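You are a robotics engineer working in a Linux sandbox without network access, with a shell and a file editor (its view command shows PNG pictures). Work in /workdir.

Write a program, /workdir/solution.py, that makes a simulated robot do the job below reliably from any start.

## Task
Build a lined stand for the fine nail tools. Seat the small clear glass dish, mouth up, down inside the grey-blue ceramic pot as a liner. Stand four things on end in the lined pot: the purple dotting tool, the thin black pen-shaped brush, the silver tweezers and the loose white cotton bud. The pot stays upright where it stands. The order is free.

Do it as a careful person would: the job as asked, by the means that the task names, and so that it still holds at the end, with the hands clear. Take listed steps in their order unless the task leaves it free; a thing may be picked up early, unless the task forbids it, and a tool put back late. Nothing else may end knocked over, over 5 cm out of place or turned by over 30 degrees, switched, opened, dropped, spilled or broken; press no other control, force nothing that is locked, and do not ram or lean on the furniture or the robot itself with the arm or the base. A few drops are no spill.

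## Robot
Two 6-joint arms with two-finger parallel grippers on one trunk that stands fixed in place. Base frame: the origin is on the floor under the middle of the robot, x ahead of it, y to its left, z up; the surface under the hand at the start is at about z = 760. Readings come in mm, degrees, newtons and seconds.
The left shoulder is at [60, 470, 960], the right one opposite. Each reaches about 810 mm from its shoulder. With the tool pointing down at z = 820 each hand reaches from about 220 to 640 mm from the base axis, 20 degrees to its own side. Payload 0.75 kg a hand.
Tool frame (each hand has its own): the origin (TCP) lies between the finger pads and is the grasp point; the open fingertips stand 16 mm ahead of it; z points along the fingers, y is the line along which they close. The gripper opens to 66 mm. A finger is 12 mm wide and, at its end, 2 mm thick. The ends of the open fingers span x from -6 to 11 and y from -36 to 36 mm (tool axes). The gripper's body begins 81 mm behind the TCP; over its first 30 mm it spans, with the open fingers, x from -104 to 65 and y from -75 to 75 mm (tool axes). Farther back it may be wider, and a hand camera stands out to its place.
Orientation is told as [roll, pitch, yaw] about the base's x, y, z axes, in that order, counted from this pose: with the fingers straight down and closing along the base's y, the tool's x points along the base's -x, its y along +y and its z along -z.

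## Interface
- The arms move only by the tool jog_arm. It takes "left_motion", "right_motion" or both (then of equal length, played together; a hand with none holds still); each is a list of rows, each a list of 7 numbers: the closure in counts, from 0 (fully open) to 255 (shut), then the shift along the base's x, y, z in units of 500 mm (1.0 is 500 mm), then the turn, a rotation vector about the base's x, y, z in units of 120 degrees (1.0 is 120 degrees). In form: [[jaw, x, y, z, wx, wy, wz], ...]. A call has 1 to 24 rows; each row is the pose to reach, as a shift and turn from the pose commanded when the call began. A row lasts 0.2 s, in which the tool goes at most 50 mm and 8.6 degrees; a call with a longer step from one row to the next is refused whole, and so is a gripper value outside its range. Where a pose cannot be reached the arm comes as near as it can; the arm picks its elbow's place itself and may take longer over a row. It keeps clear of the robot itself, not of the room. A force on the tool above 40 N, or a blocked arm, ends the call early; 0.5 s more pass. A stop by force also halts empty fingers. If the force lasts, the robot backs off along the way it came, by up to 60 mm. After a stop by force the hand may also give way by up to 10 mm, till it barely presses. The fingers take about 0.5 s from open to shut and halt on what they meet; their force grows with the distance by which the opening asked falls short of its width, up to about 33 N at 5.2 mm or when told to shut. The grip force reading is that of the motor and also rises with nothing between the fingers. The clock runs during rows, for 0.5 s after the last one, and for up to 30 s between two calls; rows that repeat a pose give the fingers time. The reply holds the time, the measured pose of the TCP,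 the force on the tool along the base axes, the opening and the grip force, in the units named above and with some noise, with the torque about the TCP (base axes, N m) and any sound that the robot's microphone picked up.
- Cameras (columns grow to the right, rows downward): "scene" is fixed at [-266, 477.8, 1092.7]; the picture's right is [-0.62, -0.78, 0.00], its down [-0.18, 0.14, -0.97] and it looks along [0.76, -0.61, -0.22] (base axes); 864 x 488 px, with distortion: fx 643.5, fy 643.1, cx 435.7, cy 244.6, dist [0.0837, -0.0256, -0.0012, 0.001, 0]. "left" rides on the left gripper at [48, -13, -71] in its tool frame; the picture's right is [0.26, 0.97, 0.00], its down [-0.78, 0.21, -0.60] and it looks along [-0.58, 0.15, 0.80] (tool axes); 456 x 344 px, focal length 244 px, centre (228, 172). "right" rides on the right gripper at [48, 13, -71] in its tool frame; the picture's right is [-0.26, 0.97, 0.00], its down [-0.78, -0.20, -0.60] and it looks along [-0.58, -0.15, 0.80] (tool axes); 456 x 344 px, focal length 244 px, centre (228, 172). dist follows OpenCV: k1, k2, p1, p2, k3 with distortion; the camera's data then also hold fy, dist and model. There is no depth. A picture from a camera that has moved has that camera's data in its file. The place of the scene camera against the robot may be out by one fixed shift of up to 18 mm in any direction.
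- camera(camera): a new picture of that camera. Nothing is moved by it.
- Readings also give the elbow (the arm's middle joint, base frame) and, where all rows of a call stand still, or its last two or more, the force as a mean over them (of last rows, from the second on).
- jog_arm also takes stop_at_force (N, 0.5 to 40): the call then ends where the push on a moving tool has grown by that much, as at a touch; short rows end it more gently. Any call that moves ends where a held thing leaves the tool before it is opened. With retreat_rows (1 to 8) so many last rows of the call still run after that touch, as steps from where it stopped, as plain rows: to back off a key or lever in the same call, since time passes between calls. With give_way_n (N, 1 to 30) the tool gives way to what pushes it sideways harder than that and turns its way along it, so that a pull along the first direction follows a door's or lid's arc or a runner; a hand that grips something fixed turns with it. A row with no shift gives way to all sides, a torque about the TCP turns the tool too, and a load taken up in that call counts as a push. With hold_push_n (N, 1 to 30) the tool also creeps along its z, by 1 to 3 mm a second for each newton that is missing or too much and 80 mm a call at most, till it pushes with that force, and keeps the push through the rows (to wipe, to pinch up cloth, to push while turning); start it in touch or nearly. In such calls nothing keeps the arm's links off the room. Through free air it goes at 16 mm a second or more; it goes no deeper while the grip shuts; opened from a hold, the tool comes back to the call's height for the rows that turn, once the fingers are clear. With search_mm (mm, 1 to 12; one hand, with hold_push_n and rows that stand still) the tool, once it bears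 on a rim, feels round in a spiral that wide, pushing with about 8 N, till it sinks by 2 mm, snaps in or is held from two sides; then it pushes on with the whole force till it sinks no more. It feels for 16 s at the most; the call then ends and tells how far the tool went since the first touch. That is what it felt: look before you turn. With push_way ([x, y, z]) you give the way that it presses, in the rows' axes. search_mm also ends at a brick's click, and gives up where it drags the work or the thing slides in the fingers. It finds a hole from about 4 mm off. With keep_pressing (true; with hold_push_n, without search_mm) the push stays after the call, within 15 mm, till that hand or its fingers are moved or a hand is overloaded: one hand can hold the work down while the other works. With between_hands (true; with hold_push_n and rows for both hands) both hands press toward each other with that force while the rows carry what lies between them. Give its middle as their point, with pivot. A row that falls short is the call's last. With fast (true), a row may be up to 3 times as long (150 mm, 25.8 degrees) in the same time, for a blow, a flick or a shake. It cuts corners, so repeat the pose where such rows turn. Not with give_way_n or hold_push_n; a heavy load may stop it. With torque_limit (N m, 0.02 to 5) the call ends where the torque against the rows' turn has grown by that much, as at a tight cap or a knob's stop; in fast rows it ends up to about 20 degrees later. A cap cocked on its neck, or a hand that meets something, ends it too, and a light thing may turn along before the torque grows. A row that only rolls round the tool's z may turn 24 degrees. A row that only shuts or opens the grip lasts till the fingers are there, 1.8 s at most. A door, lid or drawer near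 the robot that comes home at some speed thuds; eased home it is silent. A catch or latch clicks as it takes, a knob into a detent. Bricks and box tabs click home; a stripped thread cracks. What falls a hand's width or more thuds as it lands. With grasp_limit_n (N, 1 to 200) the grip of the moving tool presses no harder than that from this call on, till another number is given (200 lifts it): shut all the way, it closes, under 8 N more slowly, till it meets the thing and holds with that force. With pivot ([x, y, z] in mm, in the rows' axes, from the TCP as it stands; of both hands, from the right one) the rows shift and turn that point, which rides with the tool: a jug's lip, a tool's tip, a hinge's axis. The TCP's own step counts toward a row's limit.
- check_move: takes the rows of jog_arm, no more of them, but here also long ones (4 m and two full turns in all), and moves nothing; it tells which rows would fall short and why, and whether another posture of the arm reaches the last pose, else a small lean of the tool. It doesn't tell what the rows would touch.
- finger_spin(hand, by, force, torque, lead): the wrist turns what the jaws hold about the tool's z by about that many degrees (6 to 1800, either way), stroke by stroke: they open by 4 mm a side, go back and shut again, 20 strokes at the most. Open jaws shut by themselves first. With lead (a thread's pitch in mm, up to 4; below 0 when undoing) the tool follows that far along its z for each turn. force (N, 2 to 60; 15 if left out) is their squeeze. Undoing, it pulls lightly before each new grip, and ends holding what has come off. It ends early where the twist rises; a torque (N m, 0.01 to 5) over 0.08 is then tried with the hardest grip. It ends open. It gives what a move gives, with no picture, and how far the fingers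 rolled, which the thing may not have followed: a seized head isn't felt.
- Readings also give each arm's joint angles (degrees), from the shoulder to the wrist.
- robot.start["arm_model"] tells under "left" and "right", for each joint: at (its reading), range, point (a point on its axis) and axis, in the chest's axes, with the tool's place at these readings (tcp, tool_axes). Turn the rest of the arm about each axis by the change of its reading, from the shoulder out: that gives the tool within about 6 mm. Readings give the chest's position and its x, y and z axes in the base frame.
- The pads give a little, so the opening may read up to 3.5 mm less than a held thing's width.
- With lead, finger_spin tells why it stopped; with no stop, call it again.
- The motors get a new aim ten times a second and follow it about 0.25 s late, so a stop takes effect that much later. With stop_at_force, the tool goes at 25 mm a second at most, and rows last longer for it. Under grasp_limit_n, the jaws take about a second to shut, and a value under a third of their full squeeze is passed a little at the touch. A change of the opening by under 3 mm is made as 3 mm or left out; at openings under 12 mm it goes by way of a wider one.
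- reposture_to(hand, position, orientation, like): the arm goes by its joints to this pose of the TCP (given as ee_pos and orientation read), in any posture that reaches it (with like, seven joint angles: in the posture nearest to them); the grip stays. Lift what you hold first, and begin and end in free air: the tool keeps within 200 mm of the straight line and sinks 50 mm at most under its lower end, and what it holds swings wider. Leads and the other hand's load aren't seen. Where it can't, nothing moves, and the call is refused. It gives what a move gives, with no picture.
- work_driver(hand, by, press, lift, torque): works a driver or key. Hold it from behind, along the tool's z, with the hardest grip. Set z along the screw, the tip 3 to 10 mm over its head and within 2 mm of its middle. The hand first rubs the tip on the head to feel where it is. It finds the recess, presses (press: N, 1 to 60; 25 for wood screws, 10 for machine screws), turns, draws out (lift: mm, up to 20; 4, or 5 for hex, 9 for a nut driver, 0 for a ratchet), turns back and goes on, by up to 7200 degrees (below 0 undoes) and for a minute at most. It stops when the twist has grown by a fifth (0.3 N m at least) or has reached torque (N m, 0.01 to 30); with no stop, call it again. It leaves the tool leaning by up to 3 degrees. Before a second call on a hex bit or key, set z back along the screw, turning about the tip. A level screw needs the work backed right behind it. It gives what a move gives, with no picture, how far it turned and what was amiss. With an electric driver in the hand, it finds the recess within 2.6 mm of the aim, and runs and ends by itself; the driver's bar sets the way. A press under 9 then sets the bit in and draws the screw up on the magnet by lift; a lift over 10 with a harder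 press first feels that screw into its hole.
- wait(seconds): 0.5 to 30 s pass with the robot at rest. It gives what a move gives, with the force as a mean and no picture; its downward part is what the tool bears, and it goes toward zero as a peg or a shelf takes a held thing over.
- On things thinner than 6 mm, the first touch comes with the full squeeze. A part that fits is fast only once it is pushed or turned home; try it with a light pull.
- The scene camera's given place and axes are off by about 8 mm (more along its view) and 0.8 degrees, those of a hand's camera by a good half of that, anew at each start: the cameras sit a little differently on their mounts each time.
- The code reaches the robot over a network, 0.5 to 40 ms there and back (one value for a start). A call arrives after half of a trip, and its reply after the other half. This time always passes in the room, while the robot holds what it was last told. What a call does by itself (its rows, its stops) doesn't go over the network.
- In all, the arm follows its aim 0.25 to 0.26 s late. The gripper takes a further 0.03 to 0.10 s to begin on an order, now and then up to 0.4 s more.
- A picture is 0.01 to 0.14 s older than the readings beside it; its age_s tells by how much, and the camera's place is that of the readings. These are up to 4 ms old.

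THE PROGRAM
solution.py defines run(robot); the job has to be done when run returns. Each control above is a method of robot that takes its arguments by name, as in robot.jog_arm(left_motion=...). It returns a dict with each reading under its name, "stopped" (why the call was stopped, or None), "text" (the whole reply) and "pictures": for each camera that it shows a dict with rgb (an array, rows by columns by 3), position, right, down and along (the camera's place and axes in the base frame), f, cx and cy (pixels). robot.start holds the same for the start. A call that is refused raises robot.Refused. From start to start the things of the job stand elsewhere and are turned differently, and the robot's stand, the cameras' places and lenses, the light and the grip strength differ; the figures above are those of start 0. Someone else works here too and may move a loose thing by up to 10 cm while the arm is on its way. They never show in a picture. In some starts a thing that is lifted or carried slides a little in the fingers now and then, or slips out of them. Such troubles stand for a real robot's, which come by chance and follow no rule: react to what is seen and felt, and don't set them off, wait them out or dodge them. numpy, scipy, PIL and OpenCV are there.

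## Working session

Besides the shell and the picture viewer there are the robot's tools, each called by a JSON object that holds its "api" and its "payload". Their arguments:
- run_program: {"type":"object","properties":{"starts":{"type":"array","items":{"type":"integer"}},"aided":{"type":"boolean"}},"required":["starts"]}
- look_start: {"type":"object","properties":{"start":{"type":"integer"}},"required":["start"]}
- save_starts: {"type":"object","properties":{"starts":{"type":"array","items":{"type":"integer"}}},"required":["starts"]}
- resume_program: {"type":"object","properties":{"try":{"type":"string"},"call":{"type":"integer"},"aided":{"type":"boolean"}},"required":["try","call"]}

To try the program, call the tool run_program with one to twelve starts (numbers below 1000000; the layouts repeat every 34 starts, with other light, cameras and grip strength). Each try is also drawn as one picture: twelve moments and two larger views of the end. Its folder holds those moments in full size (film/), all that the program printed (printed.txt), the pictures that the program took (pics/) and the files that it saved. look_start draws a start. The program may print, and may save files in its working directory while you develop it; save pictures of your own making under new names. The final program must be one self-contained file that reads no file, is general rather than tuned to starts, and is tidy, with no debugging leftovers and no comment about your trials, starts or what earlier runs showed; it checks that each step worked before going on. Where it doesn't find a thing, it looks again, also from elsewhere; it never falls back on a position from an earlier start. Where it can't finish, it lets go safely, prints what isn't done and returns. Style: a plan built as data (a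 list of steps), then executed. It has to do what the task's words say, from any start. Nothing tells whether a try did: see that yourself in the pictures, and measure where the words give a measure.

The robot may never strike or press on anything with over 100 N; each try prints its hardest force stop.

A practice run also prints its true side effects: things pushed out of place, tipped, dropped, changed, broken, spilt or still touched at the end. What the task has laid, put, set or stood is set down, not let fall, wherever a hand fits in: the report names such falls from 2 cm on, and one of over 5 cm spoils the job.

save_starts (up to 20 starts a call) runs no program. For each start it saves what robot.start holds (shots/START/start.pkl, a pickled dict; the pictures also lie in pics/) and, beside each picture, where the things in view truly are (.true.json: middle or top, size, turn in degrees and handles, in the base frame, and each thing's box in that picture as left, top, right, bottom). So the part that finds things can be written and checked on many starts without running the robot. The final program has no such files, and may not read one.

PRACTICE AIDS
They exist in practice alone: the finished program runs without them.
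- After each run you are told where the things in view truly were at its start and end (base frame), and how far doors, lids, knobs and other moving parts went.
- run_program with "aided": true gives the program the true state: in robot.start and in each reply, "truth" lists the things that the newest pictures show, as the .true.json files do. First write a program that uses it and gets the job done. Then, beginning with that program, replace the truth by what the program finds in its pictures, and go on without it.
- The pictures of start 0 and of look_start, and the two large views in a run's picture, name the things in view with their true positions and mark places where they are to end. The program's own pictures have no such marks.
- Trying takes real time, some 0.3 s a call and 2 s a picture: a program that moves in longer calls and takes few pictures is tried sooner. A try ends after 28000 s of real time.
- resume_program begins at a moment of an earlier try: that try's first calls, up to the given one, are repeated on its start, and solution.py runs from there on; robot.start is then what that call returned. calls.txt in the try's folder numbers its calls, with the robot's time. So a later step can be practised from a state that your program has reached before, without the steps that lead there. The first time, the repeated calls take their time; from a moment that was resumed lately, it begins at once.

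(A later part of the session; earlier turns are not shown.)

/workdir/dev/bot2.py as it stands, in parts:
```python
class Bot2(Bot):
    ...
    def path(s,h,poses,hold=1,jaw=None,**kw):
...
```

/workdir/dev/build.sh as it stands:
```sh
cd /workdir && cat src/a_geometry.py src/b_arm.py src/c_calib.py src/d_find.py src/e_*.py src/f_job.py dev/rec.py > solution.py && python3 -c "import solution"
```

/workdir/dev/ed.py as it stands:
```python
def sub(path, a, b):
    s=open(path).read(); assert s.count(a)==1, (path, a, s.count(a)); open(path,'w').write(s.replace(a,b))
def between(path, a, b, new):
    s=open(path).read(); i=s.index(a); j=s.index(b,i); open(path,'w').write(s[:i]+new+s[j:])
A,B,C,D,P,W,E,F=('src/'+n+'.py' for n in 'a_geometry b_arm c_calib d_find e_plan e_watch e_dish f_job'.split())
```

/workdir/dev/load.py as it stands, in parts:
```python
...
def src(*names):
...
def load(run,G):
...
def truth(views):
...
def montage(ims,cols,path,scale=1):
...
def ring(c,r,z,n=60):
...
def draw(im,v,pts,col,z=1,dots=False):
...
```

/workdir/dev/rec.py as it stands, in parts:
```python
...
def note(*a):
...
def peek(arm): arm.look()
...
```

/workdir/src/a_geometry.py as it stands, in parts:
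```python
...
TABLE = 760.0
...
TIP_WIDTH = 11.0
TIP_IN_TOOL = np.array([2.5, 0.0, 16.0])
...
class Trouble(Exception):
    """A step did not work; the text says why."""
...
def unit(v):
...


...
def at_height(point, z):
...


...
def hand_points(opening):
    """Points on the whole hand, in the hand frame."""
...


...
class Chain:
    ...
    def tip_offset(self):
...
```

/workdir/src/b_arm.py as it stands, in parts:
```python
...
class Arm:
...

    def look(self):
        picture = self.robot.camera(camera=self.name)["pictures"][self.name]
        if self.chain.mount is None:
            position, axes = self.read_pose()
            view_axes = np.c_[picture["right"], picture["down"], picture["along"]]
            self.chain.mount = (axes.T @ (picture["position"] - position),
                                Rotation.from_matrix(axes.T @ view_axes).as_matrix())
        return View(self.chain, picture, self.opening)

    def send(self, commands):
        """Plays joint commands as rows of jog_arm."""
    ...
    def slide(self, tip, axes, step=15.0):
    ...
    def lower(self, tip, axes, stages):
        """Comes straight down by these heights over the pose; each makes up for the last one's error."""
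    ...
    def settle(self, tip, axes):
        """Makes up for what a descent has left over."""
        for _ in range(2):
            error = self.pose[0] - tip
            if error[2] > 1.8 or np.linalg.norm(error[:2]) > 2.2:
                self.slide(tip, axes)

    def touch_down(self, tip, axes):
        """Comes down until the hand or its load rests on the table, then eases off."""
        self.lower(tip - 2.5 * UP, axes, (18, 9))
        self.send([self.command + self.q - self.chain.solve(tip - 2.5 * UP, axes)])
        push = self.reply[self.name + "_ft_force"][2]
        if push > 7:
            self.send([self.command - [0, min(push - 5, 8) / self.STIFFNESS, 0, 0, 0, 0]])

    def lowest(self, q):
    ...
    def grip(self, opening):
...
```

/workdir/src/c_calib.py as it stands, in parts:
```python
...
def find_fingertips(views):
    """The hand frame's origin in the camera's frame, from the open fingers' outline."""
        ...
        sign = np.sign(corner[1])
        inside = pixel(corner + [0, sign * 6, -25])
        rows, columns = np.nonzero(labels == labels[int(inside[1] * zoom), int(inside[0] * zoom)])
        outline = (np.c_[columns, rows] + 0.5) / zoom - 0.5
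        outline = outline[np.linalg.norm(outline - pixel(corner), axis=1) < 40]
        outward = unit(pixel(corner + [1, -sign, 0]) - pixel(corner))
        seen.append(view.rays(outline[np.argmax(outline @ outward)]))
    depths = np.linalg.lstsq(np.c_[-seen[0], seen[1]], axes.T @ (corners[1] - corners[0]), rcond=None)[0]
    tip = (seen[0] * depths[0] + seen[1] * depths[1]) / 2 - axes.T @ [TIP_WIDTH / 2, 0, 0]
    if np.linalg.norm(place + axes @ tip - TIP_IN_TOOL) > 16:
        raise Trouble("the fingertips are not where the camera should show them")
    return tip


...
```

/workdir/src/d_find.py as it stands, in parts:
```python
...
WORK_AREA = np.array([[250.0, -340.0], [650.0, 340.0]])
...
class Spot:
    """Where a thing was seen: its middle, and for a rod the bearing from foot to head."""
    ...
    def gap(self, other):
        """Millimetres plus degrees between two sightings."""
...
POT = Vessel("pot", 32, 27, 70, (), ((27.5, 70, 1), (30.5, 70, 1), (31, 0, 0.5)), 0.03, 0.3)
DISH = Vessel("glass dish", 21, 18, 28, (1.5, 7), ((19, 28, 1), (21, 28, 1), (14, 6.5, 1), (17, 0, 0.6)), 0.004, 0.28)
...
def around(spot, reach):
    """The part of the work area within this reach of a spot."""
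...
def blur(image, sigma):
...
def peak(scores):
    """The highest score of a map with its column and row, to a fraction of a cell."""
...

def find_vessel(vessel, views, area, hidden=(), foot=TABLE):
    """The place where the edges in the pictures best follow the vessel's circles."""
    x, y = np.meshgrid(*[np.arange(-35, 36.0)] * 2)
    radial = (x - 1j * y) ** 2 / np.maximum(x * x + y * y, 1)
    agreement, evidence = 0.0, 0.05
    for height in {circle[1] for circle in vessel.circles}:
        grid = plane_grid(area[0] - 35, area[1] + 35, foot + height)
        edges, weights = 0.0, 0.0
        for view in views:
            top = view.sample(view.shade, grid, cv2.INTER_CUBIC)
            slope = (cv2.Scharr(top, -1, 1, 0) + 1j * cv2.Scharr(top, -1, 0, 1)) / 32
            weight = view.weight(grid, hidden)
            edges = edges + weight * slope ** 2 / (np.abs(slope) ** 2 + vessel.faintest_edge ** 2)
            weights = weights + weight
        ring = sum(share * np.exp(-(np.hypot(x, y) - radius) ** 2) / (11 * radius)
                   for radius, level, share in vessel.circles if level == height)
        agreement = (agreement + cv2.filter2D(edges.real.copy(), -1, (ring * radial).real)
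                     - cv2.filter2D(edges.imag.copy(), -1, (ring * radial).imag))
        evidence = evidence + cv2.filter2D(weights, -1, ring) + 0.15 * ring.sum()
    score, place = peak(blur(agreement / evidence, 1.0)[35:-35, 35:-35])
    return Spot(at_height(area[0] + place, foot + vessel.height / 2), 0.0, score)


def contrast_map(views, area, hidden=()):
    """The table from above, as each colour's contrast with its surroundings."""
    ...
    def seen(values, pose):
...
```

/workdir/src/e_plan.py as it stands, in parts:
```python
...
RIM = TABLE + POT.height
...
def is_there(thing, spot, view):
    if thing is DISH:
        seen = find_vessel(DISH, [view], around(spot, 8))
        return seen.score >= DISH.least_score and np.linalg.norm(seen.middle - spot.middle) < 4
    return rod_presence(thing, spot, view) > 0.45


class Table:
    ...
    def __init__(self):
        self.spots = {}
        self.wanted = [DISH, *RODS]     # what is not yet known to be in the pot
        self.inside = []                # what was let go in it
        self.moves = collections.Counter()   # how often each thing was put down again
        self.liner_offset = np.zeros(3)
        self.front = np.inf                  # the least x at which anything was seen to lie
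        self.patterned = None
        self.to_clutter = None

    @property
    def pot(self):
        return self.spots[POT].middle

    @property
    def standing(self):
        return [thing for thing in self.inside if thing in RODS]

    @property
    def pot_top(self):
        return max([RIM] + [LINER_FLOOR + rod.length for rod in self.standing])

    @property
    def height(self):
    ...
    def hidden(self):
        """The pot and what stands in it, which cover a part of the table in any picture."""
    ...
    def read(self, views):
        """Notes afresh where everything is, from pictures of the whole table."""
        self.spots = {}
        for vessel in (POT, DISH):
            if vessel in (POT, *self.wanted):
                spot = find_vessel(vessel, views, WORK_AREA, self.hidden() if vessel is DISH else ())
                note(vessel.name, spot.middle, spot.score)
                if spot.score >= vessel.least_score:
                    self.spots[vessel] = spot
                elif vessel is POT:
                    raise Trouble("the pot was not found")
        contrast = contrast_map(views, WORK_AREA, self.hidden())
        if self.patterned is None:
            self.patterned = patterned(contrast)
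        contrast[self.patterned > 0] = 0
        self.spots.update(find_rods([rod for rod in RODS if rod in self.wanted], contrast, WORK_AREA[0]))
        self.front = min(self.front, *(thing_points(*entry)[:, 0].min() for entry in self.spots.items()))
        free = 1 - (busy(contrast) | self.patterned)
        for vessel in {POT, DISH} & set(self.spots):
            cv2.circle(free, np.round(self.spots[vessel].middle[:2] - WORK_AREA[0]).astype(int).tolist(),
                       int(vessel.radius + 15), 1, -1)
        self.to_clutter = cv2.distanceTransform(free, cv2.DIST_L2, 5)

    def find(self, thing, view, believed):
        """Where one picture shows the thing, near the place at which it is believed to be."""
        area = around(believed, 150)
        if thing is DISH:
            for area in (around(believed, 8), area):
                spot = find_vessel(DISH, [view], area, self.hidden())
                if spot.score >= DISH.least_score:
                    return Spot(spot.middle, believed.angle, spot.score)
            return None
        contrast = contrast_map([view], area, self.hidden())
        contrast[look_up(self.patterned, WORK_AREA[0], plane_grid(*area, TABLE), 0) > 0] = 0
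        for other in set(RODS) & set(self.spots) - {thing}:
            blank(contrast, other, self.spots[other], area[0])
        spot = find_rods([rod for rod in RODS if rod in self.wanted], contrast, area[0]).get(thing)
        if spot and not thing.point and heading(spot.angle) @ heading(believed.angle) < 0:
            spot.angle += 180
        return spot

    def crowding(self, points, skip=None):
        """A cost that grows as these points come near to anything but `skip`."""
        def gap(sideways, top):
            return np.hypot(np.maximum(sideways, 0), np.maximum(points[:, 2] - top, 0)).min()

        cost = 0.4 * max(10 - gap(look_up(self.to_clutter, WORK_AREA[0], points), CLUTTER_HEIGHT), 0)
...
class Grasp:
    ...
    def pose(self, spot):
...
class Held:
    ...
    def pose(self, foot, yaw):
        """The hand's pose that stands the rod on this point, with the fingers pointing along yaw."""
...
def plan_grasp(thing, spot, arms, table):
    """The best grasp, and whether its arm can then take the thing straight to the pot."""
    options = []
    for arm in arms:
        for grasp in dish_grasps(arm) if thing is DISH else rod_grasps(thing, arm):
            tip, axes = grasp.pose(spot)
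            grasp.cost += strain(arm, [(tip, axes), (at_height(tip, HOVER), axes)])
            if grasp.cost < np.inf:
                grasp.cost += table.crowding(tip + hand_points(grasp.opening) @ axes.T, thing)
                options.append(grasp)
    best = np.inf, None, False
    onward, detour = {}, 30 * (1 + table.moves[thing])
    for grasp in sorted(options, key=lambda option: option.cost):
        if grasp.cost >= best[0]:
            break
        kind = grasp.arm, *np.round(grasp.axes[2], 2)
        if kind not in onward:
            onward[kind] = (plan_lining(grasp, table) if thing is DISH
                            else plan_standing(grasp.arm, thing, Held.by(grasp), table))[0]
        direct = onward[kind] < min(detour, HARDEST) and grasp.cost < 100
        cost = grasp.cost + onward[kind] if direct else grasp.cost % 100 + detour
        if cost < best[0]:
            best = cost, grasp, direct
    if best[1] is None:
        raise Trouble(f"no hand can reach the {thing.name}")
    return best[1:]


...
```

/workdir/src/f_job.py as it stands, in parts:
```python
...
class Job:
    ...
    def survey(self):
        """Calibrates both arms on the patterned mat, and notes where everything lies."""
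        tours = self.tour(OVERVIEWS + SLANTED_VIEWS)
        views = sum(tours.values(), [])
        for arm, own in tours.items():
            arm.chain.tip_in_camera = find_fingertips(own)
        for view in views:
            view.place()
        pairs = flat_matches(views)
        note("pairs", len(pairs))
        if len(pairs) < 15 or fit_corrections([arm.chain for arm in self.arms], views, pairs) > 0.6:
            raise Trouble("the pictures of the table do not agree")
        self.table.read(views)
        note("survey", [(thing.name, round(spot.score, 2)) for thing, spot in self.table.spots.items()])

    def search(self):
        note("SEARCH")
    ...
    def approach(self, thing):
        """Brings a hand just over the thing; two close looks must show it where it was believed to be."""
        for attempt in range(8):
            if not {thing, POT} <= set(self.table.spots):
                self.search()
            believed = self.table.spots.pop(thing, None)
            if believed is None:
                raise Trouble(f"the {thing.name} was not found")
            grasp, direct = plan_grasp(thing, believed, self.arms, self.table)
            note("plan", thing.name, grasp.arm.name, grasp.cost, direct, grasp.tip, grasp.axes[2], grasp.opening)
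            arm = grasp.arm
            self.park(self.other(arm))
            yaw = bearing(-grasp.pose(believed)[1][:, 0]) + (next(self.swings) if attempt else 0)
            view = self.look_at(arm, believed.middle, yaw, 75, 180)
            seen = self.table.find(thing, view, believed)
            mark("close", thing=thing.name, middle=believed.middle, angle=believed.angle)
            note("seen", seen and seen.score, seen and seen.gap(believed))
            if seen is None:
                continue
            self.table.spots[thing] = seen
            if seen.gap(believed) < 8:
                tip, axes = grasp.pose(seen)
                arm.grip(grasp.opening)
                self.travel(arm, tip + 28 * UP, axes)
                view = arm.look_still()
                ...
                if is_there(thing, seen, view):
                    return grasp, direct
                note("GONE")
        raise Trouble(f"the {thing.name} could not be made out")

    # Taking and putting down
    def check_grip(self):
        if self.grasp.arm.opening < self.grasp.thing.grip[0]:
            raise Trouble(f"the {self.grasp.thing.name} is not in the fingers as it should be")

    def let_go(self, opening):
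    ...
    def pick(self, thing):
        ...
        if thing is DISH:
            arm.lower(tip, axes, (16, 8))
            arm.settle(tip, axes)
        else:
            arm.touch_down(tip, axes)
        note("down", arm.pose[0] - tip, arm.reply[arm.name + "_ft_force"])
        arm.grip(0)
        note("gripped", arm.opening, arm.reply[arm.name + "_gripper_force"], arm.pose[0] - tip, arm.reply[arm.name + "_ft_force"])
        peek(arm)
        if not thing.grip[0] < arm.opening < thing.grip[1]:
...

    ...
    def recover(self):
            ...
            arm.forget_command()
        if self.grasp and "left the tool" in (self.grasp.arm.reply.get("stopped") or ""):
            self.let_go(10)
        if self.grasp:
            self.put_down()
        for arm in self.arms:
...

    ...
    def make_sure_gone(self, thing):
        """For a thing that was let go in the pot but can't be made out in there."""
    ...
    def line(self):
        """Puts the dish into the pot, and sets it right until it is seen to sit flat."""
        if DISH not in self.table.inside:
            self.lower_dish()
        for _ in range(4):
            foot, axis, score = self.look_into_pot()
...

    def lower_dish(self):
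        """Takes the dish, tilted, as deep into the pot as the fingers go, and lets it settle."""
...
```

View /workdir/dev/m0.png

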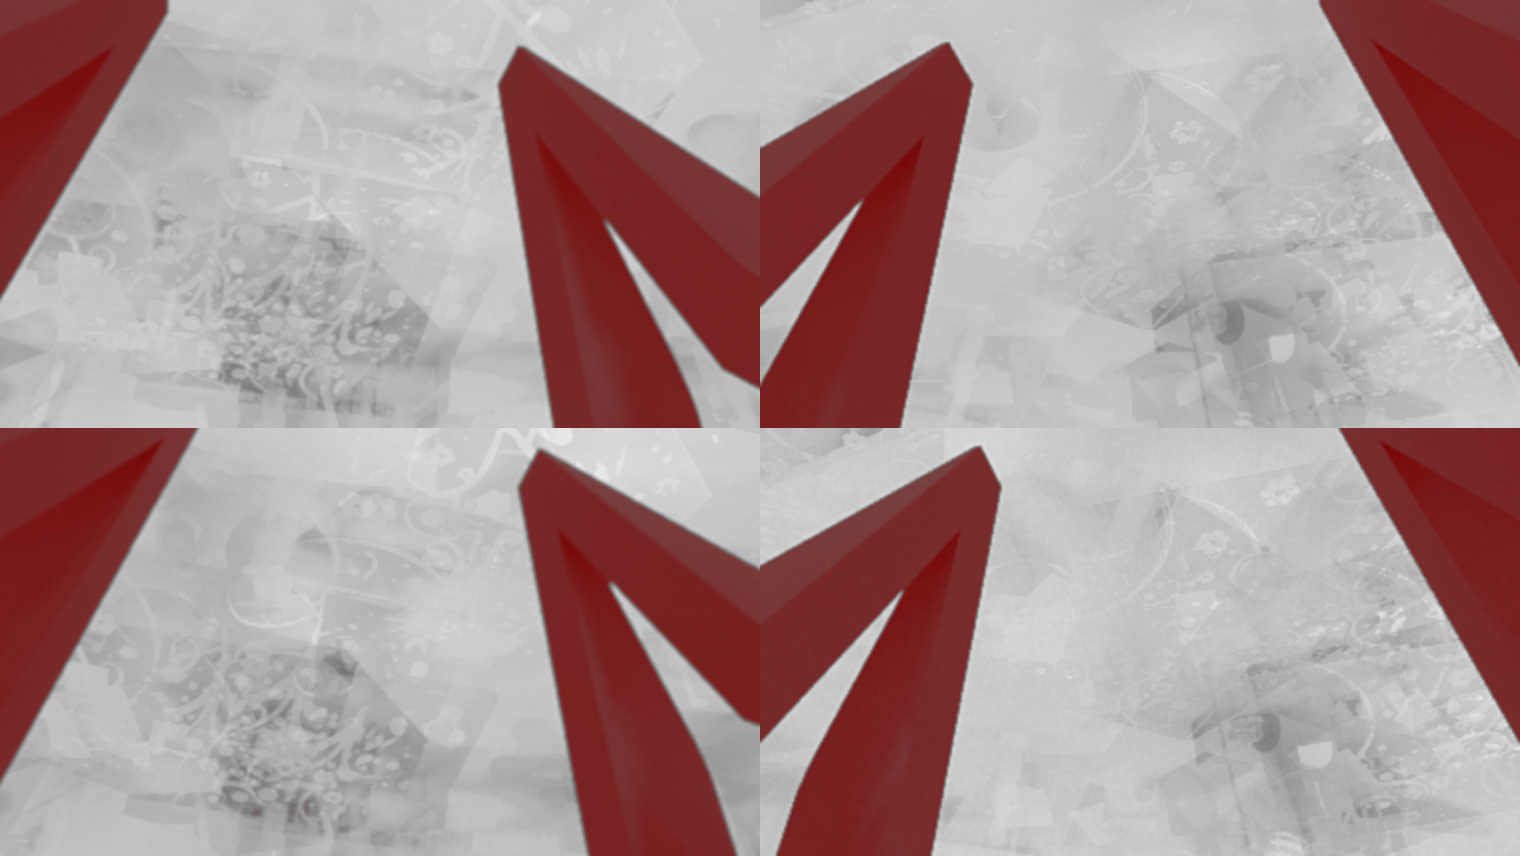

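```bash
cd /workdir && cat > dev/ft2.py <<'EOF'
import sys,glob; sys.path.insert(0,'dev')
from load import *
G=src('a_geometry','b_arm','c_calib','d_find')
globals().update(G)
for run in sys.argv[1:]:
    arms,views,dbg,calls,start=load(run,G)
    for n,a in arms.items():
        own=[v for v in views if v.name==n][:9]
        view,chain=own[0],a.chain
        greys = [cv2.cvtColor(v.rgb, cv2.COLOR_RGB2GRAY).astype(np.float32) for v in own]
        grey = np.percentile([g / np.percentile(g, 80) for g in greys], 70, axis=0).astype(np.float32)
        zoom=4
        grey = cv2.resize(grey, None, fx=zoom, fy=zoom, interpolation=cv2.INTER_CUBIC)
        _, labels = cv2.connectedComponents((grey < 0.55).astype(np.uint8))
        place, axes = chain.mount
        corners = [np.array([TIP_WIDTH / 2, sign * view.opening / 2, 0]) for sign in (-1, 1)]
        def pixel(point):
            local = axes.T @ (point + TIP_IN_TOOL - place)
            return view.centre + view.focal * local[:2] / local[2]
        o=[]
        for corner in corners:
            sign = np.sign(corner[1])
            inside = pixel(corner + [0, sign * 6, -25])
            lab=labels[int(inside[1] * zoom), int(inside[0] * zoom)]
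            rows, columns = np.nonzero(labels == lab)
            outline = (np.c_[columns, rows] + 0.5) / zoom - 0.5
            outline = outline[np.linalg.norm(outline - pixel(corner), axis=1) < 40]
            outward = unit(pixel(corner + [1, -sign, 0]) - pixel(corner))
            p=outline[np.argmax(outline @ outward)]
            o.append(f'lab{lab} {np.round(pixel(corner))} d{np.round(p-pixel(corner))}')
        print(run[5:],n[0],*o,np.round(chain.tip_offset()-TIP_IN_TOOL,1))
EOF
python3 dev/ft2.py runs/013* runs/012* runs/009*
```

```text
013_start16 l lab1 [149. 105.] d[-13.  -1.] lab2 [313. 144.] d[-6.  1.] [ 0.6 -1.1 -0.7]
013_start16 r lab3 [144. 143.] d[-8. -3.] lab2 [308. 103.] d[-8. -3.] [ 0.2  0.4 -1. ]
013_start17 l lab1 [147. 101.] d[ 7. -0.] lab2 [312. 142.] d[-3. -3.] [-0.3 -0.7 -1. ]
013_start17 r lab4 [144. 144.] d[ -0. -10.] lab3 [309. 104.] d[ 14. -15.] [ 0.4  0.6 -1.2]
013_start18 l lab1 [144. 101.] d[ -9. -20.] lab2 [309. 142.] d[ 15. -11.] [-0.1  0.5 -0.5]
013_start18 r lab2 [145. 144.] d[-5. -8.] lab1 [309. 104.] d[ -0. -10.] [ 0.6  0.3 -0.1]
013_start20 l lab1 [144. 104.] d[15. 11.] lab2 [308. 144.] d[4. 8.] [ 1.4  0.8 -0.2]
013_start20 r lab4 [145. 144.] d[22. -1.] lab3 [309. 104.] d[17. -0.] [ 0.7  0.1 -0.3]
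013_start21 l lab3 [146. 105.] d[ 2. -3.] lab4 [309. 144.] d[-0. -3.] [ 0.8 -0.2 -1.9]
013_start21 r lab3 [144. 143.] d[ 12. -10.] lab2 [308. 103.] d[ 15. -12.] [ 0.  -0.1 -0.3]
013_start22 l lab1 [145. 101.] d[-1. -3.] lab2 [310. 141.] d[-0. -1.] [ 0.5  0.6 -0.6]
013_start22 r lab2 [144. 144.] d[ 6. -5.] lab1 [308. 103.] d[16. -7.] [ 0.6  0.4 -0.8]
013_start23 l lab1 [147. 100.] d[-24.  12.] lab0 [312. 141.] d[-15. -37.] [ 6.8 -3.9  4.3]
013_start23 r lab6 [144. 143.] d[-10.   8.] lab5 [308. 103.] d[11.  3.] [ 0.6  0.1 -0.4]
013_start24 l lab9 [145. 101.] d[-3.  5.] lab10 [309. 142.] d[10.  8.] [-0.3  0.5 -1. ]
013_start24 r lab2 [144. 144.] d[-1.  4.] lab1 [309. 104.] d[10.  2.] [ 0.4  0.2 -0.7]
012_start10 l lab1 [145. 105.] d[8. 6.] lab2 [309. 145.] d[-0.  3.] [ 1.8  0.1 -1.1]
012_start10 r lab2 [146. 144.] d[4. 4.] lab1 [309. 104.] d[2. 4.] [ 1.1 -0.1 -0.8]
012_start11 l lab1 [145. 106.] d[-1. -5.] lab2 [309. 146.] d[-4. -5.] [ 1.6  0.2 -1.6]
012_start11 r lab2 [144. 144.] d[-6. 11.] lab1 [308. 103.] d[-11.  14.] [ 0.5 -0.1  0.5]
012_start13 l lab6 [145. 102.] d[-13.  -7.] lab7 [310. 142.] d[-6. -3.] [ 0.2  0.3 -1.1]
012_start13 r lab2 [145. 144.] d[-9.  3.] lab1 [308. 105.] d[ 6. -1.] [ 1.3 -0.1 -0.4]
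012_start14 l lab1 [144. 105.] d[6. 0.] lab2 [308. 144.] d[8. 2.] [1.2 0.7 0.3]
012_start14 r lab2 [145. 143.] d[-11.  -3.] lab1 [309. 103.] d[-7. -4.] [ 0.2 -0.  -1.3]
012_start15 l lab1 [150. 103.] d[ -1. -10.] lab2 [313. 143.] d[ 3. -6.] [ 0.1 -1.3 -1.1]
012_start15 r lab2 [141. 142.] d[17.  7.] lab1 [313. 100.] d[-7. 13.] [ 0.8 -0.1  0. ]
012_start4 l lab1 [146. 106.] d[-0. -6.] lab2 [309. 146.] d[ 3. -3.] [ 1.7  0.1 -0.5]
012_start4 r lab2 [145. 144.] d[ 2. -2.] lab1 [309. 104.] d[11. -5.] [ 1.1  0.1 -0.1]
012_start5 l lab1 [144. 103.] d[-5. 10.] lab2 [308. 143.] d[ 4. 11.] [ 0.9  0.6 -0.4]
012_start5 r lab2 [143. 143.] d[10.  2.] lab1 [310. 102.] d[-9.  7.] [ 0.6  0.2 -0.7]
012_start9 l lab1 [146. 106.] d[-3. -1.] lab2 [309. 145.] d[-5. -1.] [ 1.7 -0.2 -0.4]
012_start9 r lab2 [145. 143.] d[-16.  -1.] lab1 [308. 103.] d[ 8. -7.] [ 0.4  0.2 -0.8]
009_start29 l lab15 [147. 101.] d[ 9. -7.] lab16 [311. 141.] d[10. -7.] [-0.3 -0.2 -0.9]
009_start29 r lab2 [144. 144.] d[1. 3.] lab1 [308. 104.] d[-6.  5.] [ 1.2  0.3 -0.2]
009_start3 l lab2 [148. 105.] d[-7. 11.] lab3 [311. 144.] d[-4. 11.] [ 0.9 -0.7 -0.6]
009_start3 r lab2 [144. 143.] d[ 6. -2.] lab1 [309. 103.] d[ 0. -1.] [ 0.1  0.2 -0.5]
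009_start31 l lab1 [143. 102.] d[1. 8.] lab2 [308. 142.] d[-5.  6.] [ 0.2  0.8 -0.9]
009_start31 r lab2 [145. 144.] d[-3.  1.] lab1 [309. 104.] d[ 0. -0.] [ 0.6  0.2 -1.1]
009_start33 l lab1 [149. 104.] d[-19.  -2.] lab2 [312. 144.] d[-6.  1.] [ 0.8 -1.4 -0.5]
009_start33 r lab2 [145. 143.] d[ 3. -4.] lab1 [309. 103.] d[ 6. -6.] [ 0.9 -0.1 -1.3]
009_start6 l lab1 [144. 103.] d[-5.  2.] lab2 [308. 143.] d[8. 4.] [ 0.4  0.5 -1.7]
009_start6 r lab2 [145. 143.] d[-3. -4.] lab1 [308. 104.] d[-9. -3.] [ 0.7  0.2 -0.4]
009_start8 l lab1 [147. 106.] d[7. 5.] lab2 [310. 145.] d[-1.  4.] [ 0.8 -0.6  0.4]
009_start8 r lab2 [145. 143.] d[1. 9.] lab1 [309. 103.] d[-3. 11.] [ 0.3  0.6 -0.2]
```

```bash
cd /workdir && python3 - <<'EOF'
exec(open('dev/ed.py').read())
sub(C,'''        inside = pixel(corner + [0, sign * 6, -25])
        rows, columns = np.nonzero(labels == labels[int(inside[1] * zoom), int(inside[0] * zoom)])
        outline = (np.c_[columns, rows] + 0.5) / zoom - 0.5
        outline = outline[np.linalg.norm(outline - pixel(corner), axis=1) < 40]
''','''        column, row = (zoom * pixel(corner + [-5, sign * 5, -20])).astype(int)
        near = labels[max(row - 40 * zoom, 0):row + 40 * zoom, max(column - 40 * zoom, 0):column + 40 * zoom]
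        rows, columns = np.nonzero(labels == 1 + np.argmax(np.bincount(near.ravel(), minlength=2)[1:]))
        outline = (np.c_[columns, rows] + 0.5) / zoom - 0.5
        outline = outline[np.linalg.norm(outline - pixel(corner), axis=1) < 60]
''')
sub(C,'''    tip = (seen[0] * depths[0] + seen[1] * depths[1]) / 2 - axes.T @ [TIP_WIDTH / 2, 0, 0]
    if np.linalg.norm(place + axes @ tip - TIP_IN_TOOL) > 16:
        raise Trouble("the fingertips are not where the camera should show them")
    return tip
''','''    return (seen[0] * depths[0] + seen[1] * depths[1]) / 2 - axes.T @ [TIP_WIDTH / 2, 0, 0]
''')
sub(F,'''            raise Trouble("the pictures of the table do not agree")
''','''            raise Trouble("the pictures of the table do not agree")
        for arm in self.arms:
            if np.linalg.norm(arm.chain.tip_offset() - TIP_IN_TOOL) > 4.5:
                raise Trouble(f"the {arm.name} fingertips are not where the camera should show them")
''')
EOF
cat > dev/ft3.py <<'EOF'
import sys,glob; sys.path.insert(0,'dev')
from load import *
G=src('a_geometry','b_arm','c_calib','d_find')
globals().update(G)
o=[]
for run in sys.argv[1:]:
    arms,views,dbg,calls,start=load(run,G)
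    for n,a in arms.items():
        own=[v for v in views if v.name==n][:9]
        a.chain.tip_in_camera=find_fingertips(own)
        o.append(np.linalg.norm(a.chain.tip_offset()-TIP_IN_TOOL))
print(np.round(o,1))
EOF
python3 dev/ft3.py runs/013* runs/012* runs/009* runs/008*; head -40 runs/013_start22/log.txt | cut -c1-170
```

```text
[1.5 1.1 1.3 1.4 0.7 0.7 1.7 0.8 2.1 0.3 1.  1.  1.2 0.7 1.1 0.8 2.1 1.3
 2.3 0.7 1.2 1.4 1.5 1.3 1.7 0.8 1.8 1.1 1.2 1.  1.7 0.9 0.9 1.2 1.3 0.6
 1.2 1.3 1.7 1.6 1.8 0.8 1.1 0.7 1.6 0.7 2.7 1.1 1.5 1.2 1.3 1.4]
#62 pairs 103
#62 pot [493.0, 106.3, 795.0] 0.57
#62 glass dish [445.8, -40.7, 774.0] 0.48
#62 survey [('pot', 0.57), ('glass dish', 0.48), ('dotting tool', 0.94), ('brush', 0.87), ('tweezers', 0.78), ('cotton bud', 0.75)]
#62 plan glass dish left 8.05 True [-17.6, 4.7, 19.0] [-0.17, 0.14, -0.98] 16.00
#67 seen 0.29 141.04
#67 plan glass dish left 32.40 True [0.0, 18.2, 19.0] [0.0, -0.14, -0.99] 16.00
#71 seen 0.41 9.00
#71 plan glass dish left 32.40 True [0.0, 18.2, 19.0] [0.0, -0.14, -0.99] 16.00
#74 seen 0.50 32.54
#74 plan glass dish left 32.40 True [0.0, 18.2, 19.0] [0.0, -0.14, -0.99] 16.00
#77 seen 0.38 9.74
#77 plan glass dish left 32.40 True [0.0, 18.2, 19.0] [0.0, -0.14, -0.99] 16.00
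#80 seen 0.52 2.59
#84 GONE
#84 plan glass dish left 32.40 True [0.0, 18.2, 19.0] [0.0, -0.14, -0.99] 16.00
#88 seen 0.39 28.18
#88 plan glass dish left 32.40 True [0.0, 18.2, 19.0] [0.0, -0.14, -0.99] 16.00
#91 seen 0.35 8.04
#91 plan glass dish left 32.40 True [0.0, 18.2, 19.0] [0.0, -0.14, -0.99] 16.00
#94 seen 0.33 5.50
#98 GONE
Trouble: the glass dish could not be made out
#100 plan glass dish left 32.40 True [0.0, 18.2, 19.0] [0.0, -0.14, -0.99] 16.00
#105 seen 0.40 42.25
#105 plan glass dish left 32.46 True [-12.9, 12.9, 19.0] [0.0, 0.14, -0.99] 16.00
#109 seen 0.51 8.77
#109 plan glass dish left 32.40 True [-12.9, 12.9, 19.0] [0.0, -0.14, -0.99] 16.00
#113 seen 0.62 5.64
#117 GONE
#117 plan glass dish left 32.40 True [-9.1, 15.8, 19.0] [0.0, -0.14, -0.99] 16.00
#121 seen 0.35 7.66
#125 GONE
#125 plan glass dish left 32.40 True [-12.9, 12.9, 19.0] [0.0, 0.14, -0.99] 16.00
#129 seen 0.40 31.34
#129 plan glass dish left 32.40 True [-15.8, 9.1, 19.0] [0.0, -0.14, -0.99] 16.00
#132 seen 0.51 34.33
#132 plan glass dish left 32.40 True [-12.9, 12.9, 19.0] [0.0, 0.14, -0.99] 16.00
#136 seen 0.35 3.88
#140 GONE
```

```bash
cd /workdir && cat > dev/fm.py <<'EOF'
import sys,glob; sys.path.insert(0,'dev')
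from load import *
G=src('a_geometry','b_arm','c_calib','d_find','e_dish','e_plan')
globals().update(G)
run=sys.argv[1]; ks=list(map(int,sys.argv[2:]))
arms,views,dbg,calls,start=load(run,G)
ims=[]
M={k:(kind,kw) for kind,k,kw in dbg['marks']}
for v in views:
    if v.k in ks:
        im=v.rgb.copy()
        if v.k in M and 'middle' in M[v.k][1]:
            m=M[v.k][1]['middle']; draw(im,v,ring(m,21,788),(255,0,0))
        t=v.truth.get('glass dish'); p=v.truth.get('tool pot')
        print(v.k,M.get(v.k),t and t['centre'],p and p['centre'])
        if t: draw(im,v,ring(t['centre'],24,788),(0,255,0))
        ims.append(im)
montage(ims,3,'dev/m0.png')
EOF
python3 dev/fm.py runs/013_start22 66 70 73 76 79 83
```

```text
66 ('close', {'thing': 'glass dish', 'middle': array([445.77310881, -40.67926418, 774.        ]), 'angle': 0.0}) [440.0, -105.0, 774.0] [493.0, 105.0, 795.0]
70 ('close', {'thing': 'glass dish', 'middle': array([495.41141645,  91.33920053, 774.        ]), 'angle': 0.0}) [440.0, -105.0, 774.0] [493.0, 105.0, 795.0]
73 ('close', {'thing': 'glass dish', 'middle': array([487.        ,  88.12450492, 774.        ]), 'angle': 0.0}) [440.0, -105.0, 774.0] [493.0, 105.0, 795.0]
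76 ('close', {'thing': 'glass dish', 'middle': array([477.30810841, 119.18695809, 774.        ]), 'angle': 0.0}) [440.0, -105.0, 774.0] [493.0, 105.0, 795.0]
79 ('close', {'thing': 'glass dish', 'middle': array([472.02437137, 111.        , 774.        ]), 'angle': 0.0}) [440.0, -105.0, 774.0] [493.0, 105.0, 795.0]
83 ('hover', {'thing': 'glass dish', 'middle': array([473.63891016, 113.02281882, 774.        ]), 'angle': 0.0}) [440.0, -105.0, 774.0] [496.0, 102.0, 795.0]
```

View /workdir/dev/m0.png

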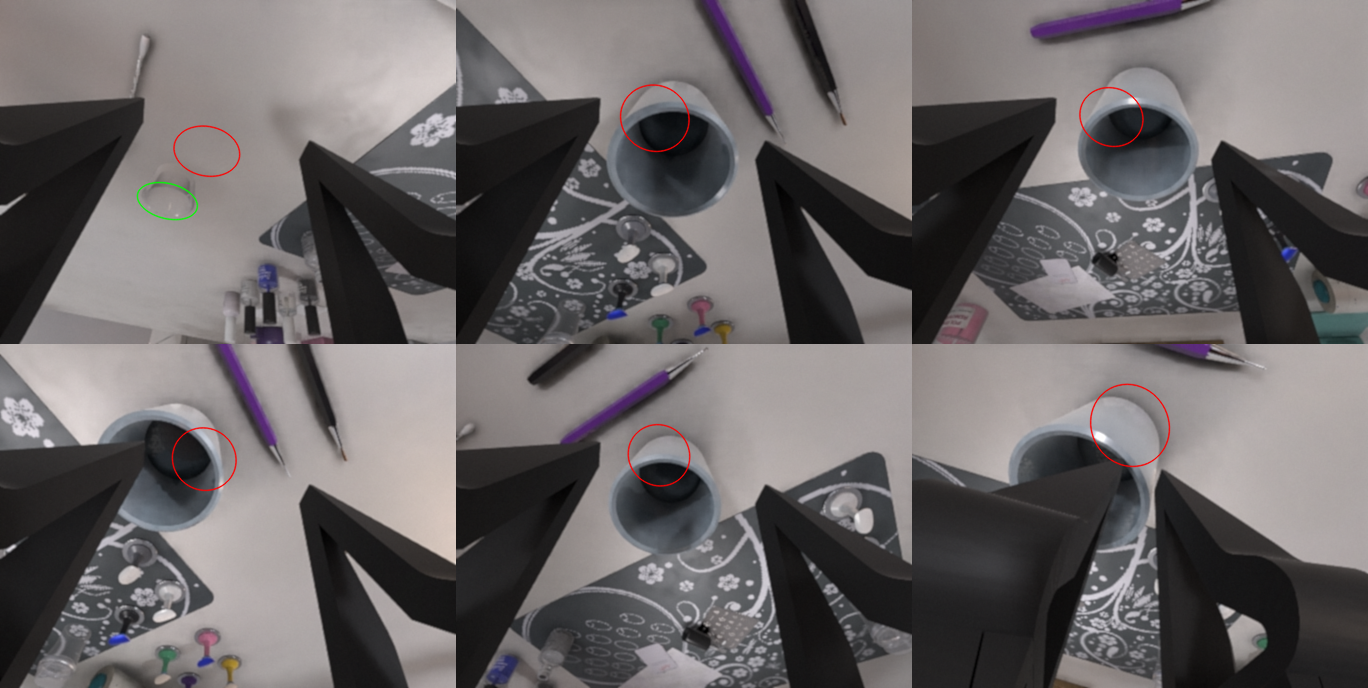

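```bash
cd /workdir && cat > dev/dd.py <<'EOF'
import sys,glob,re; sys.path.insert(0,'dev')
from load import *
G=src('a_geometry','b_arm','c_calib','d_find')
globals().update(G)
for run in sys.argv[1:]:
    arms,views,dbg,calls,start=load(run,G)
    cur=None
    for l in open(run+'/log.txt'):
        if ' plan ' in l: cur=l
        if ' down ' in l and 'put' not in l and 'glass' in cur:
            k=int(l.split()[0][1:]); name='left' if 'left' in cur else 'right'; a=arms[name]
            o=[]
            j=k-1
            while calls[j][0]=='jog_arm':
                a.reply=calls[j][2]; o.append(f'{a.pose[0][2]-779:.1f}/{a.reply[name+"_ft_force"][2]:.0f}'); j-=1
            print(run[5:],*o[::-1])
EOF
python3 dev/dd.py runs/013* runs/012* runs/009*
```

```text
013_start16 15.4/5 6.1/4 1.2/6
013_start17 15.9/5 11.6/3 -4.8/3 2.1/4 -5.4/-4
013_start18 15.8/3 7.7/5 1.0/4
013_start20 14.8/4 8.9/6 -0.2/5
013_start21 16.2/3 8.1/3 -0.7/4
013_start23 19.6/5 8.9/4 6.7/11 6.1/17 6.2/18
013_start23 17.6/2 8.5/7 8.9/9 8.4/13 8.3/18
013_start24 15.4/4 8.6/5 -0.7/3
012_start10 14.9/3 8.7/5 0.3/6
012_start11 18.5/6 6.5/4 -0.8/4
012_start13 16.0/3 8.7/6 -0.2/3
012_start14 16.3/6 5.4/-1 -2.3/4
012_start15 15.5/5 6.9/4 0.0/4
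012_start4 15.8/5 7.6/5 0.6/5
012_start4 15.2/3 9.0/3 1.1/5
012_start5 14.2/4 10.0/5 -0.5/5
012_start9 17.4/5 7.5/6 -1.6/4
009_start29 15.9/5 6.3/2 0.8/5
009_start29 16.0/1 7.5/5 -1.0/4
009_start3 15.2/3 8.5/5 -3.5/3
009_start31 15.2/4 7.5/6 -0.9/4
009_start33 17.3/2 7.3/4 0.2/5
009_start6 14.0/5 8.0/4 2.0/5
009_start8 9.6/-4 5.9/-4 5.1/4
```

```bash
cd /workdir && python3 - <<'EOF'
exec(open('dev/ed.py').read())
# vessels: rule out places that another vessel takes up
sub(D,'''def find_vessel(vessel, views, area, hidden=(), foot=TABLE):
    """The place where the edges in the pictures best follow the vessel's circles."""
''','''def find_vessel(vessel, views, area, hidden=(), pot=None):
    """The place, clear of the pot, where the edges in the pictures best follow the vessel's circles."""
''')
sub(D,"foot + height)","TABLE + height)")
sub(D,'''    score, place = peak(blur(agreement / evidence, 1.0)[35:-35, 35:-35])
    return Spot(at_height(area[0] + place, foot + vessel.height / 2), 0.0, score)
''','''    scores = blur(agreement / evidence, 1.0)
    if pot is not None:
        scores[np.linalg.norm(grid[..., :2] - pot[:2], axis=2) < POT.radius + vessel.radius - 4] = 0
    score, place = peak(scores[35:-35, 35:-35])
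    return Spot(at_height(area[0] + place, TABLE + vessel.height / 2), 0.0, score)
''')
between(P,'''        self.spots = {}
        for vessel in (POT, DISH):''','''        contrast = contrast_map(views, WORK_AREA, self.hidden())''','''        pot = find_vessel(POT, views, WORK_AREA)
        note("pot", pot.middle, pot.score)
        if pot.score < POT.least_score:
            raise Trouble("the pot was not found")
        self.spots = {POT: pot}
        if DISH in self.wanted:
            dish = find_vessel(DISH, views, WORK_AREA, self.hidden(), self.pot)
            note("glass dish", dish.middle, dish.score)
            if dish.score >= DISH.least_score:
                self.spots[DISH] = dish
''')
between(P,'''        area = around(believed, 150)
        if thing is DISH:''','''        contrast = contrast_map([view], area, self.hidden())''','''        if thing is DISH:
            spot = find_vessel(DISH, [view], around(believed, 9), self.hidden(), self.pot)
            return Spot(spot.middle, believed.angle, spot.score) if spot.score >= DISH.least_score else None
        area = around(believed, 150)
''')
sub(P,'''            return np.hypot(np.maximum(sideways, 0), np.maximum(points[:, 2] - top, 0)).min()
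''','''            above = points[:, 2] - top
            return (np.hypot(np.maximum(sideways, 0), np.maximum(above, 0)) + np.clip(np.maximum(sideways, above), -4, 0)).min()
''')
sub(P,'''        self.moves = collections.Counter()   # how often each thing was put down again
''','''        self.tries = collections.Counter()   # how often a hand has gone down to each thing
        self.moves = collections.Counter()   # how often each thing was put down again
''')
sub(P,'''    """The best grasp, and whether its arm can then take the thing straight to the pot."""
    options = []
''','''    """The best grasp, and whether its arm can then take the thing straight to the pot.

    After failed tries the costs are shuffled a little, so that the same grasp is not repeated.
    """
    options = []
    failures = table.tries[thing] - table.moves[thing]
    shuffle = np.random.default_rng(table.tries[thing])
''')
sub(P,'''                grasp.cost += table.crowding(tip + hand_points(grasp.opening) @ axes.T, thing)
''','''                grasp.cost += table.crowding(tip + hand_points(grasp.opening) @ axes.T, thing)
                grasp.cost += 5 * max(failures - 1, 0) * shuffle.random()
''')
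sub(B,'''        """Makes up for what a descent has left over."""
        for _ in range(2):
            error = self.pose[0] - tip
            if error[2] > 1.8 or np.linalg.norm(error[:2]) > 2.2:
                self.slide(tip, axes)
''','''        """Makes up for what a descent has left over, unless it is blocked; tells whether it is down."""
        for _ in range(2):
            error = self.pose[0] - tip
            if (error[2] > 1.8 or np.linalg.norm(error[:2]) > 2.2) and self.push < 10:
                self.slide(tip, axes)
        return self.pose[0][2] < tip[2] + 5
''')
sub(B,'''        push = self.reply[self.name + "_ft_force"][2]
        if push > 7:
            self.send([self.command - [0, min(push - 5, 8) / self.STIFFNESS, 0, 0, 0, 0]])
''','''        if self.push > 7:
            self.send([self.command - [0, min(self.push - 5, 8) / self.STIFFNESS, 0, 0, 0, 0]])
''')
sub(B,'''    def look(self):
''','''    @property
    def push(self):
        return self.reply[self.name + "_ft_force"][2]

    def look(self):
''')
sub(F,'''        if thing is DISH:
            arm.lower(tip, axes, (16, 8))
            arm.settle(tip, axes)
''','''        self.table.tries[thing] += 1
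        if thing is DISH:
            arm.lower(tip, axes, (16, 8))
            if not arm.settle(tip, axes):
                raise Trouble("the fingers did not come down astride the dish's wall")
''')
sub(F,'''        arm.settle(tip, axes)
        note("in", arm.pose[0] - tip, tip[2] - RIM, arm.opening)
        peek(arm)
        self.check_grip()
        if arm.pose[0][2] > tip[2] + 6:
            raise Trouble("the glass dish does not go into the pot")
''','''        if not arm.settle(tip, axes):
            raise Trouble("the glass dish does not go into the pot")
        note("in", arm.pose[0] - tip, tip[2] - RIM, arm.opening)
        peek(arm)
        self.check_grip()
''')
sub(F,'''            if seen is None:
                continue
            self.table.spots[thing] = seen
            if seen.gap(believed) < 8:
''','''            if seen is None:
                continue
            self.table.spots[thing] = seen
            if seen.gap(believed) < 8:
''')
sub(F,'''                note("GONE")
''','''                note("GONE")
            if attempt % 3 == 2:
                del self.table.spots[thing]
''')
sub(F,"for attempt in range(8):","for attempt in range(6):")
sub(F,'''        if self.grasp and "left the tool" in (self.grasp.arm.reply.get("stopped") or ""):
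            self.let_go(10)
        if self.grasp:
''','''        if self.grasp and self.has_slipped():
            if np.linalg.norm((self.grasp.arm.pose[0] - self.table.pot)[:2]) < 60:
                self.table.inside.append(self.grasp.thing)
            self.let_go(9)
        if self.grasp:
''')
sub(F,'''    def check_grip(self):
        if self.grasp.arm.opening < self.grasp.thing.grip[0]:
            raise Trouble(f"the {self.grasp.thing.name} is not in the fingers as it should be")
''','''    def has_slipped(self):
        arm = self.grasp.arm
        return arm.opening < self.grasp.thing.grip[0] or "left the tool" in (arm.reply.get("stopped") or "")

    def check_grip(self):
        if self.has_slipped():
            raise Trouble(f"the {self.grasp.thing.name} has slipped out of the fingers")
''')
sub(F,'''        if DISH not in self.table.inside:
            self.lower_dish()
''','''        if DISH in self.table.inside:
            self.make_sure_gone(DISH)
        else:
            self.lower_dish()
''')
EOF
grep -n "foot=" src/*.py | head; sh dev/build.sh && cat dev/plans.py | head -30
```

```text
src/f_job.py:315:            mark("held", thing=rod.name, arm=arm.name, foot=held.foot, way=held.way)
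"""plan all grasps on the true layouts"""
import sys,time,json; sys.path.insert(0,'dev')
from load import *
G=src('a_geometry','b_arm','c_calib','d_find','e_plan'); globals().update({k:v for k,v in G.items() if k[0]!='_'})
TN={POT:'tool pot',DISH:'glass dish',DOTTER:'dotting tool',BRUSH:'clean-up brush',TWEEZERS:'decal tweezers',BUD:'cotton bud'}
arms,views,dbg,calls,start=load('runs/005_start0',G); arms=list(arms.values())
for a in arms: a.chain.correction*=0
def cam(a,w,tg): 
    c=a.chain.camera(a.chain.solve(*w))[0]; return bearing(tg-c),np.linalg.norm(tg-c)
for s in map(int,sys.argv[1:]):
    T={}
    for c in ['scene','left','right']:
        for t in json.load(open(f'shots/{s}/pics/000_{c}.true.json'))['things']: T.setdefault(t['name'],t)
    tb=Table(); tb.front=T["cotton bud"]["centre"][0] if "cotton bud" in T else 340; tb.to_clutter=np.full((680,400),50.)
    for k,n in TN.items():
        if n in T: tb.spots[k]=Spot(np.array(T[n]['centre']),0 if isinstance(k,Vessel) else T[n]['yaw'] if k is TWEEZERS else 90,1)
    out=[]; t0=time.time()
    for k in (DISH,BUD,TWEEZERS,BRUSH,DOTTER):
      if k not in tb.spots: continue
      try:
        sp=tb.spots.pop(k)
        g,direct=plan_grasp(k,sp,arms,tb)
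        yaw=bearing(-g.pose(sp)[1][:,0]); b,d=cam(g.arm,plan_watching(g.arm,sp.middle,yaw,75,180,tb),sp.middle)
        o=f"{k.name[:2]} {g.arm.name[0]}{g.cost:.0f}"+(f" r{np.degrees(np.arcsin(g.axes[2,1])):.0f}" if abs(g.axes[2,1])>.01 and k is not DISH else '')+(f' L{d:.0f}' if d>260 else '')
        if not direct:
            tb.moves[k]+=1; sp=plan_put_down(g,arms,tb); g,direct=plan_grasp(k,sp,arms,tb); o+=f' RELAY {g.arm.name[0]} {direct}'
        other=arms[g.arm is arms[0]]
        if direct and k is not DISH:
            h=Held.by(g); yaw=plan_standing(g.arm,k,h,tb)[1]; P=standing_poses(k,h,tb,yaw)
            ol=np.vstack([g.arm.chain.outline(g.arm.chain.solve(*p)) for p in P])
```

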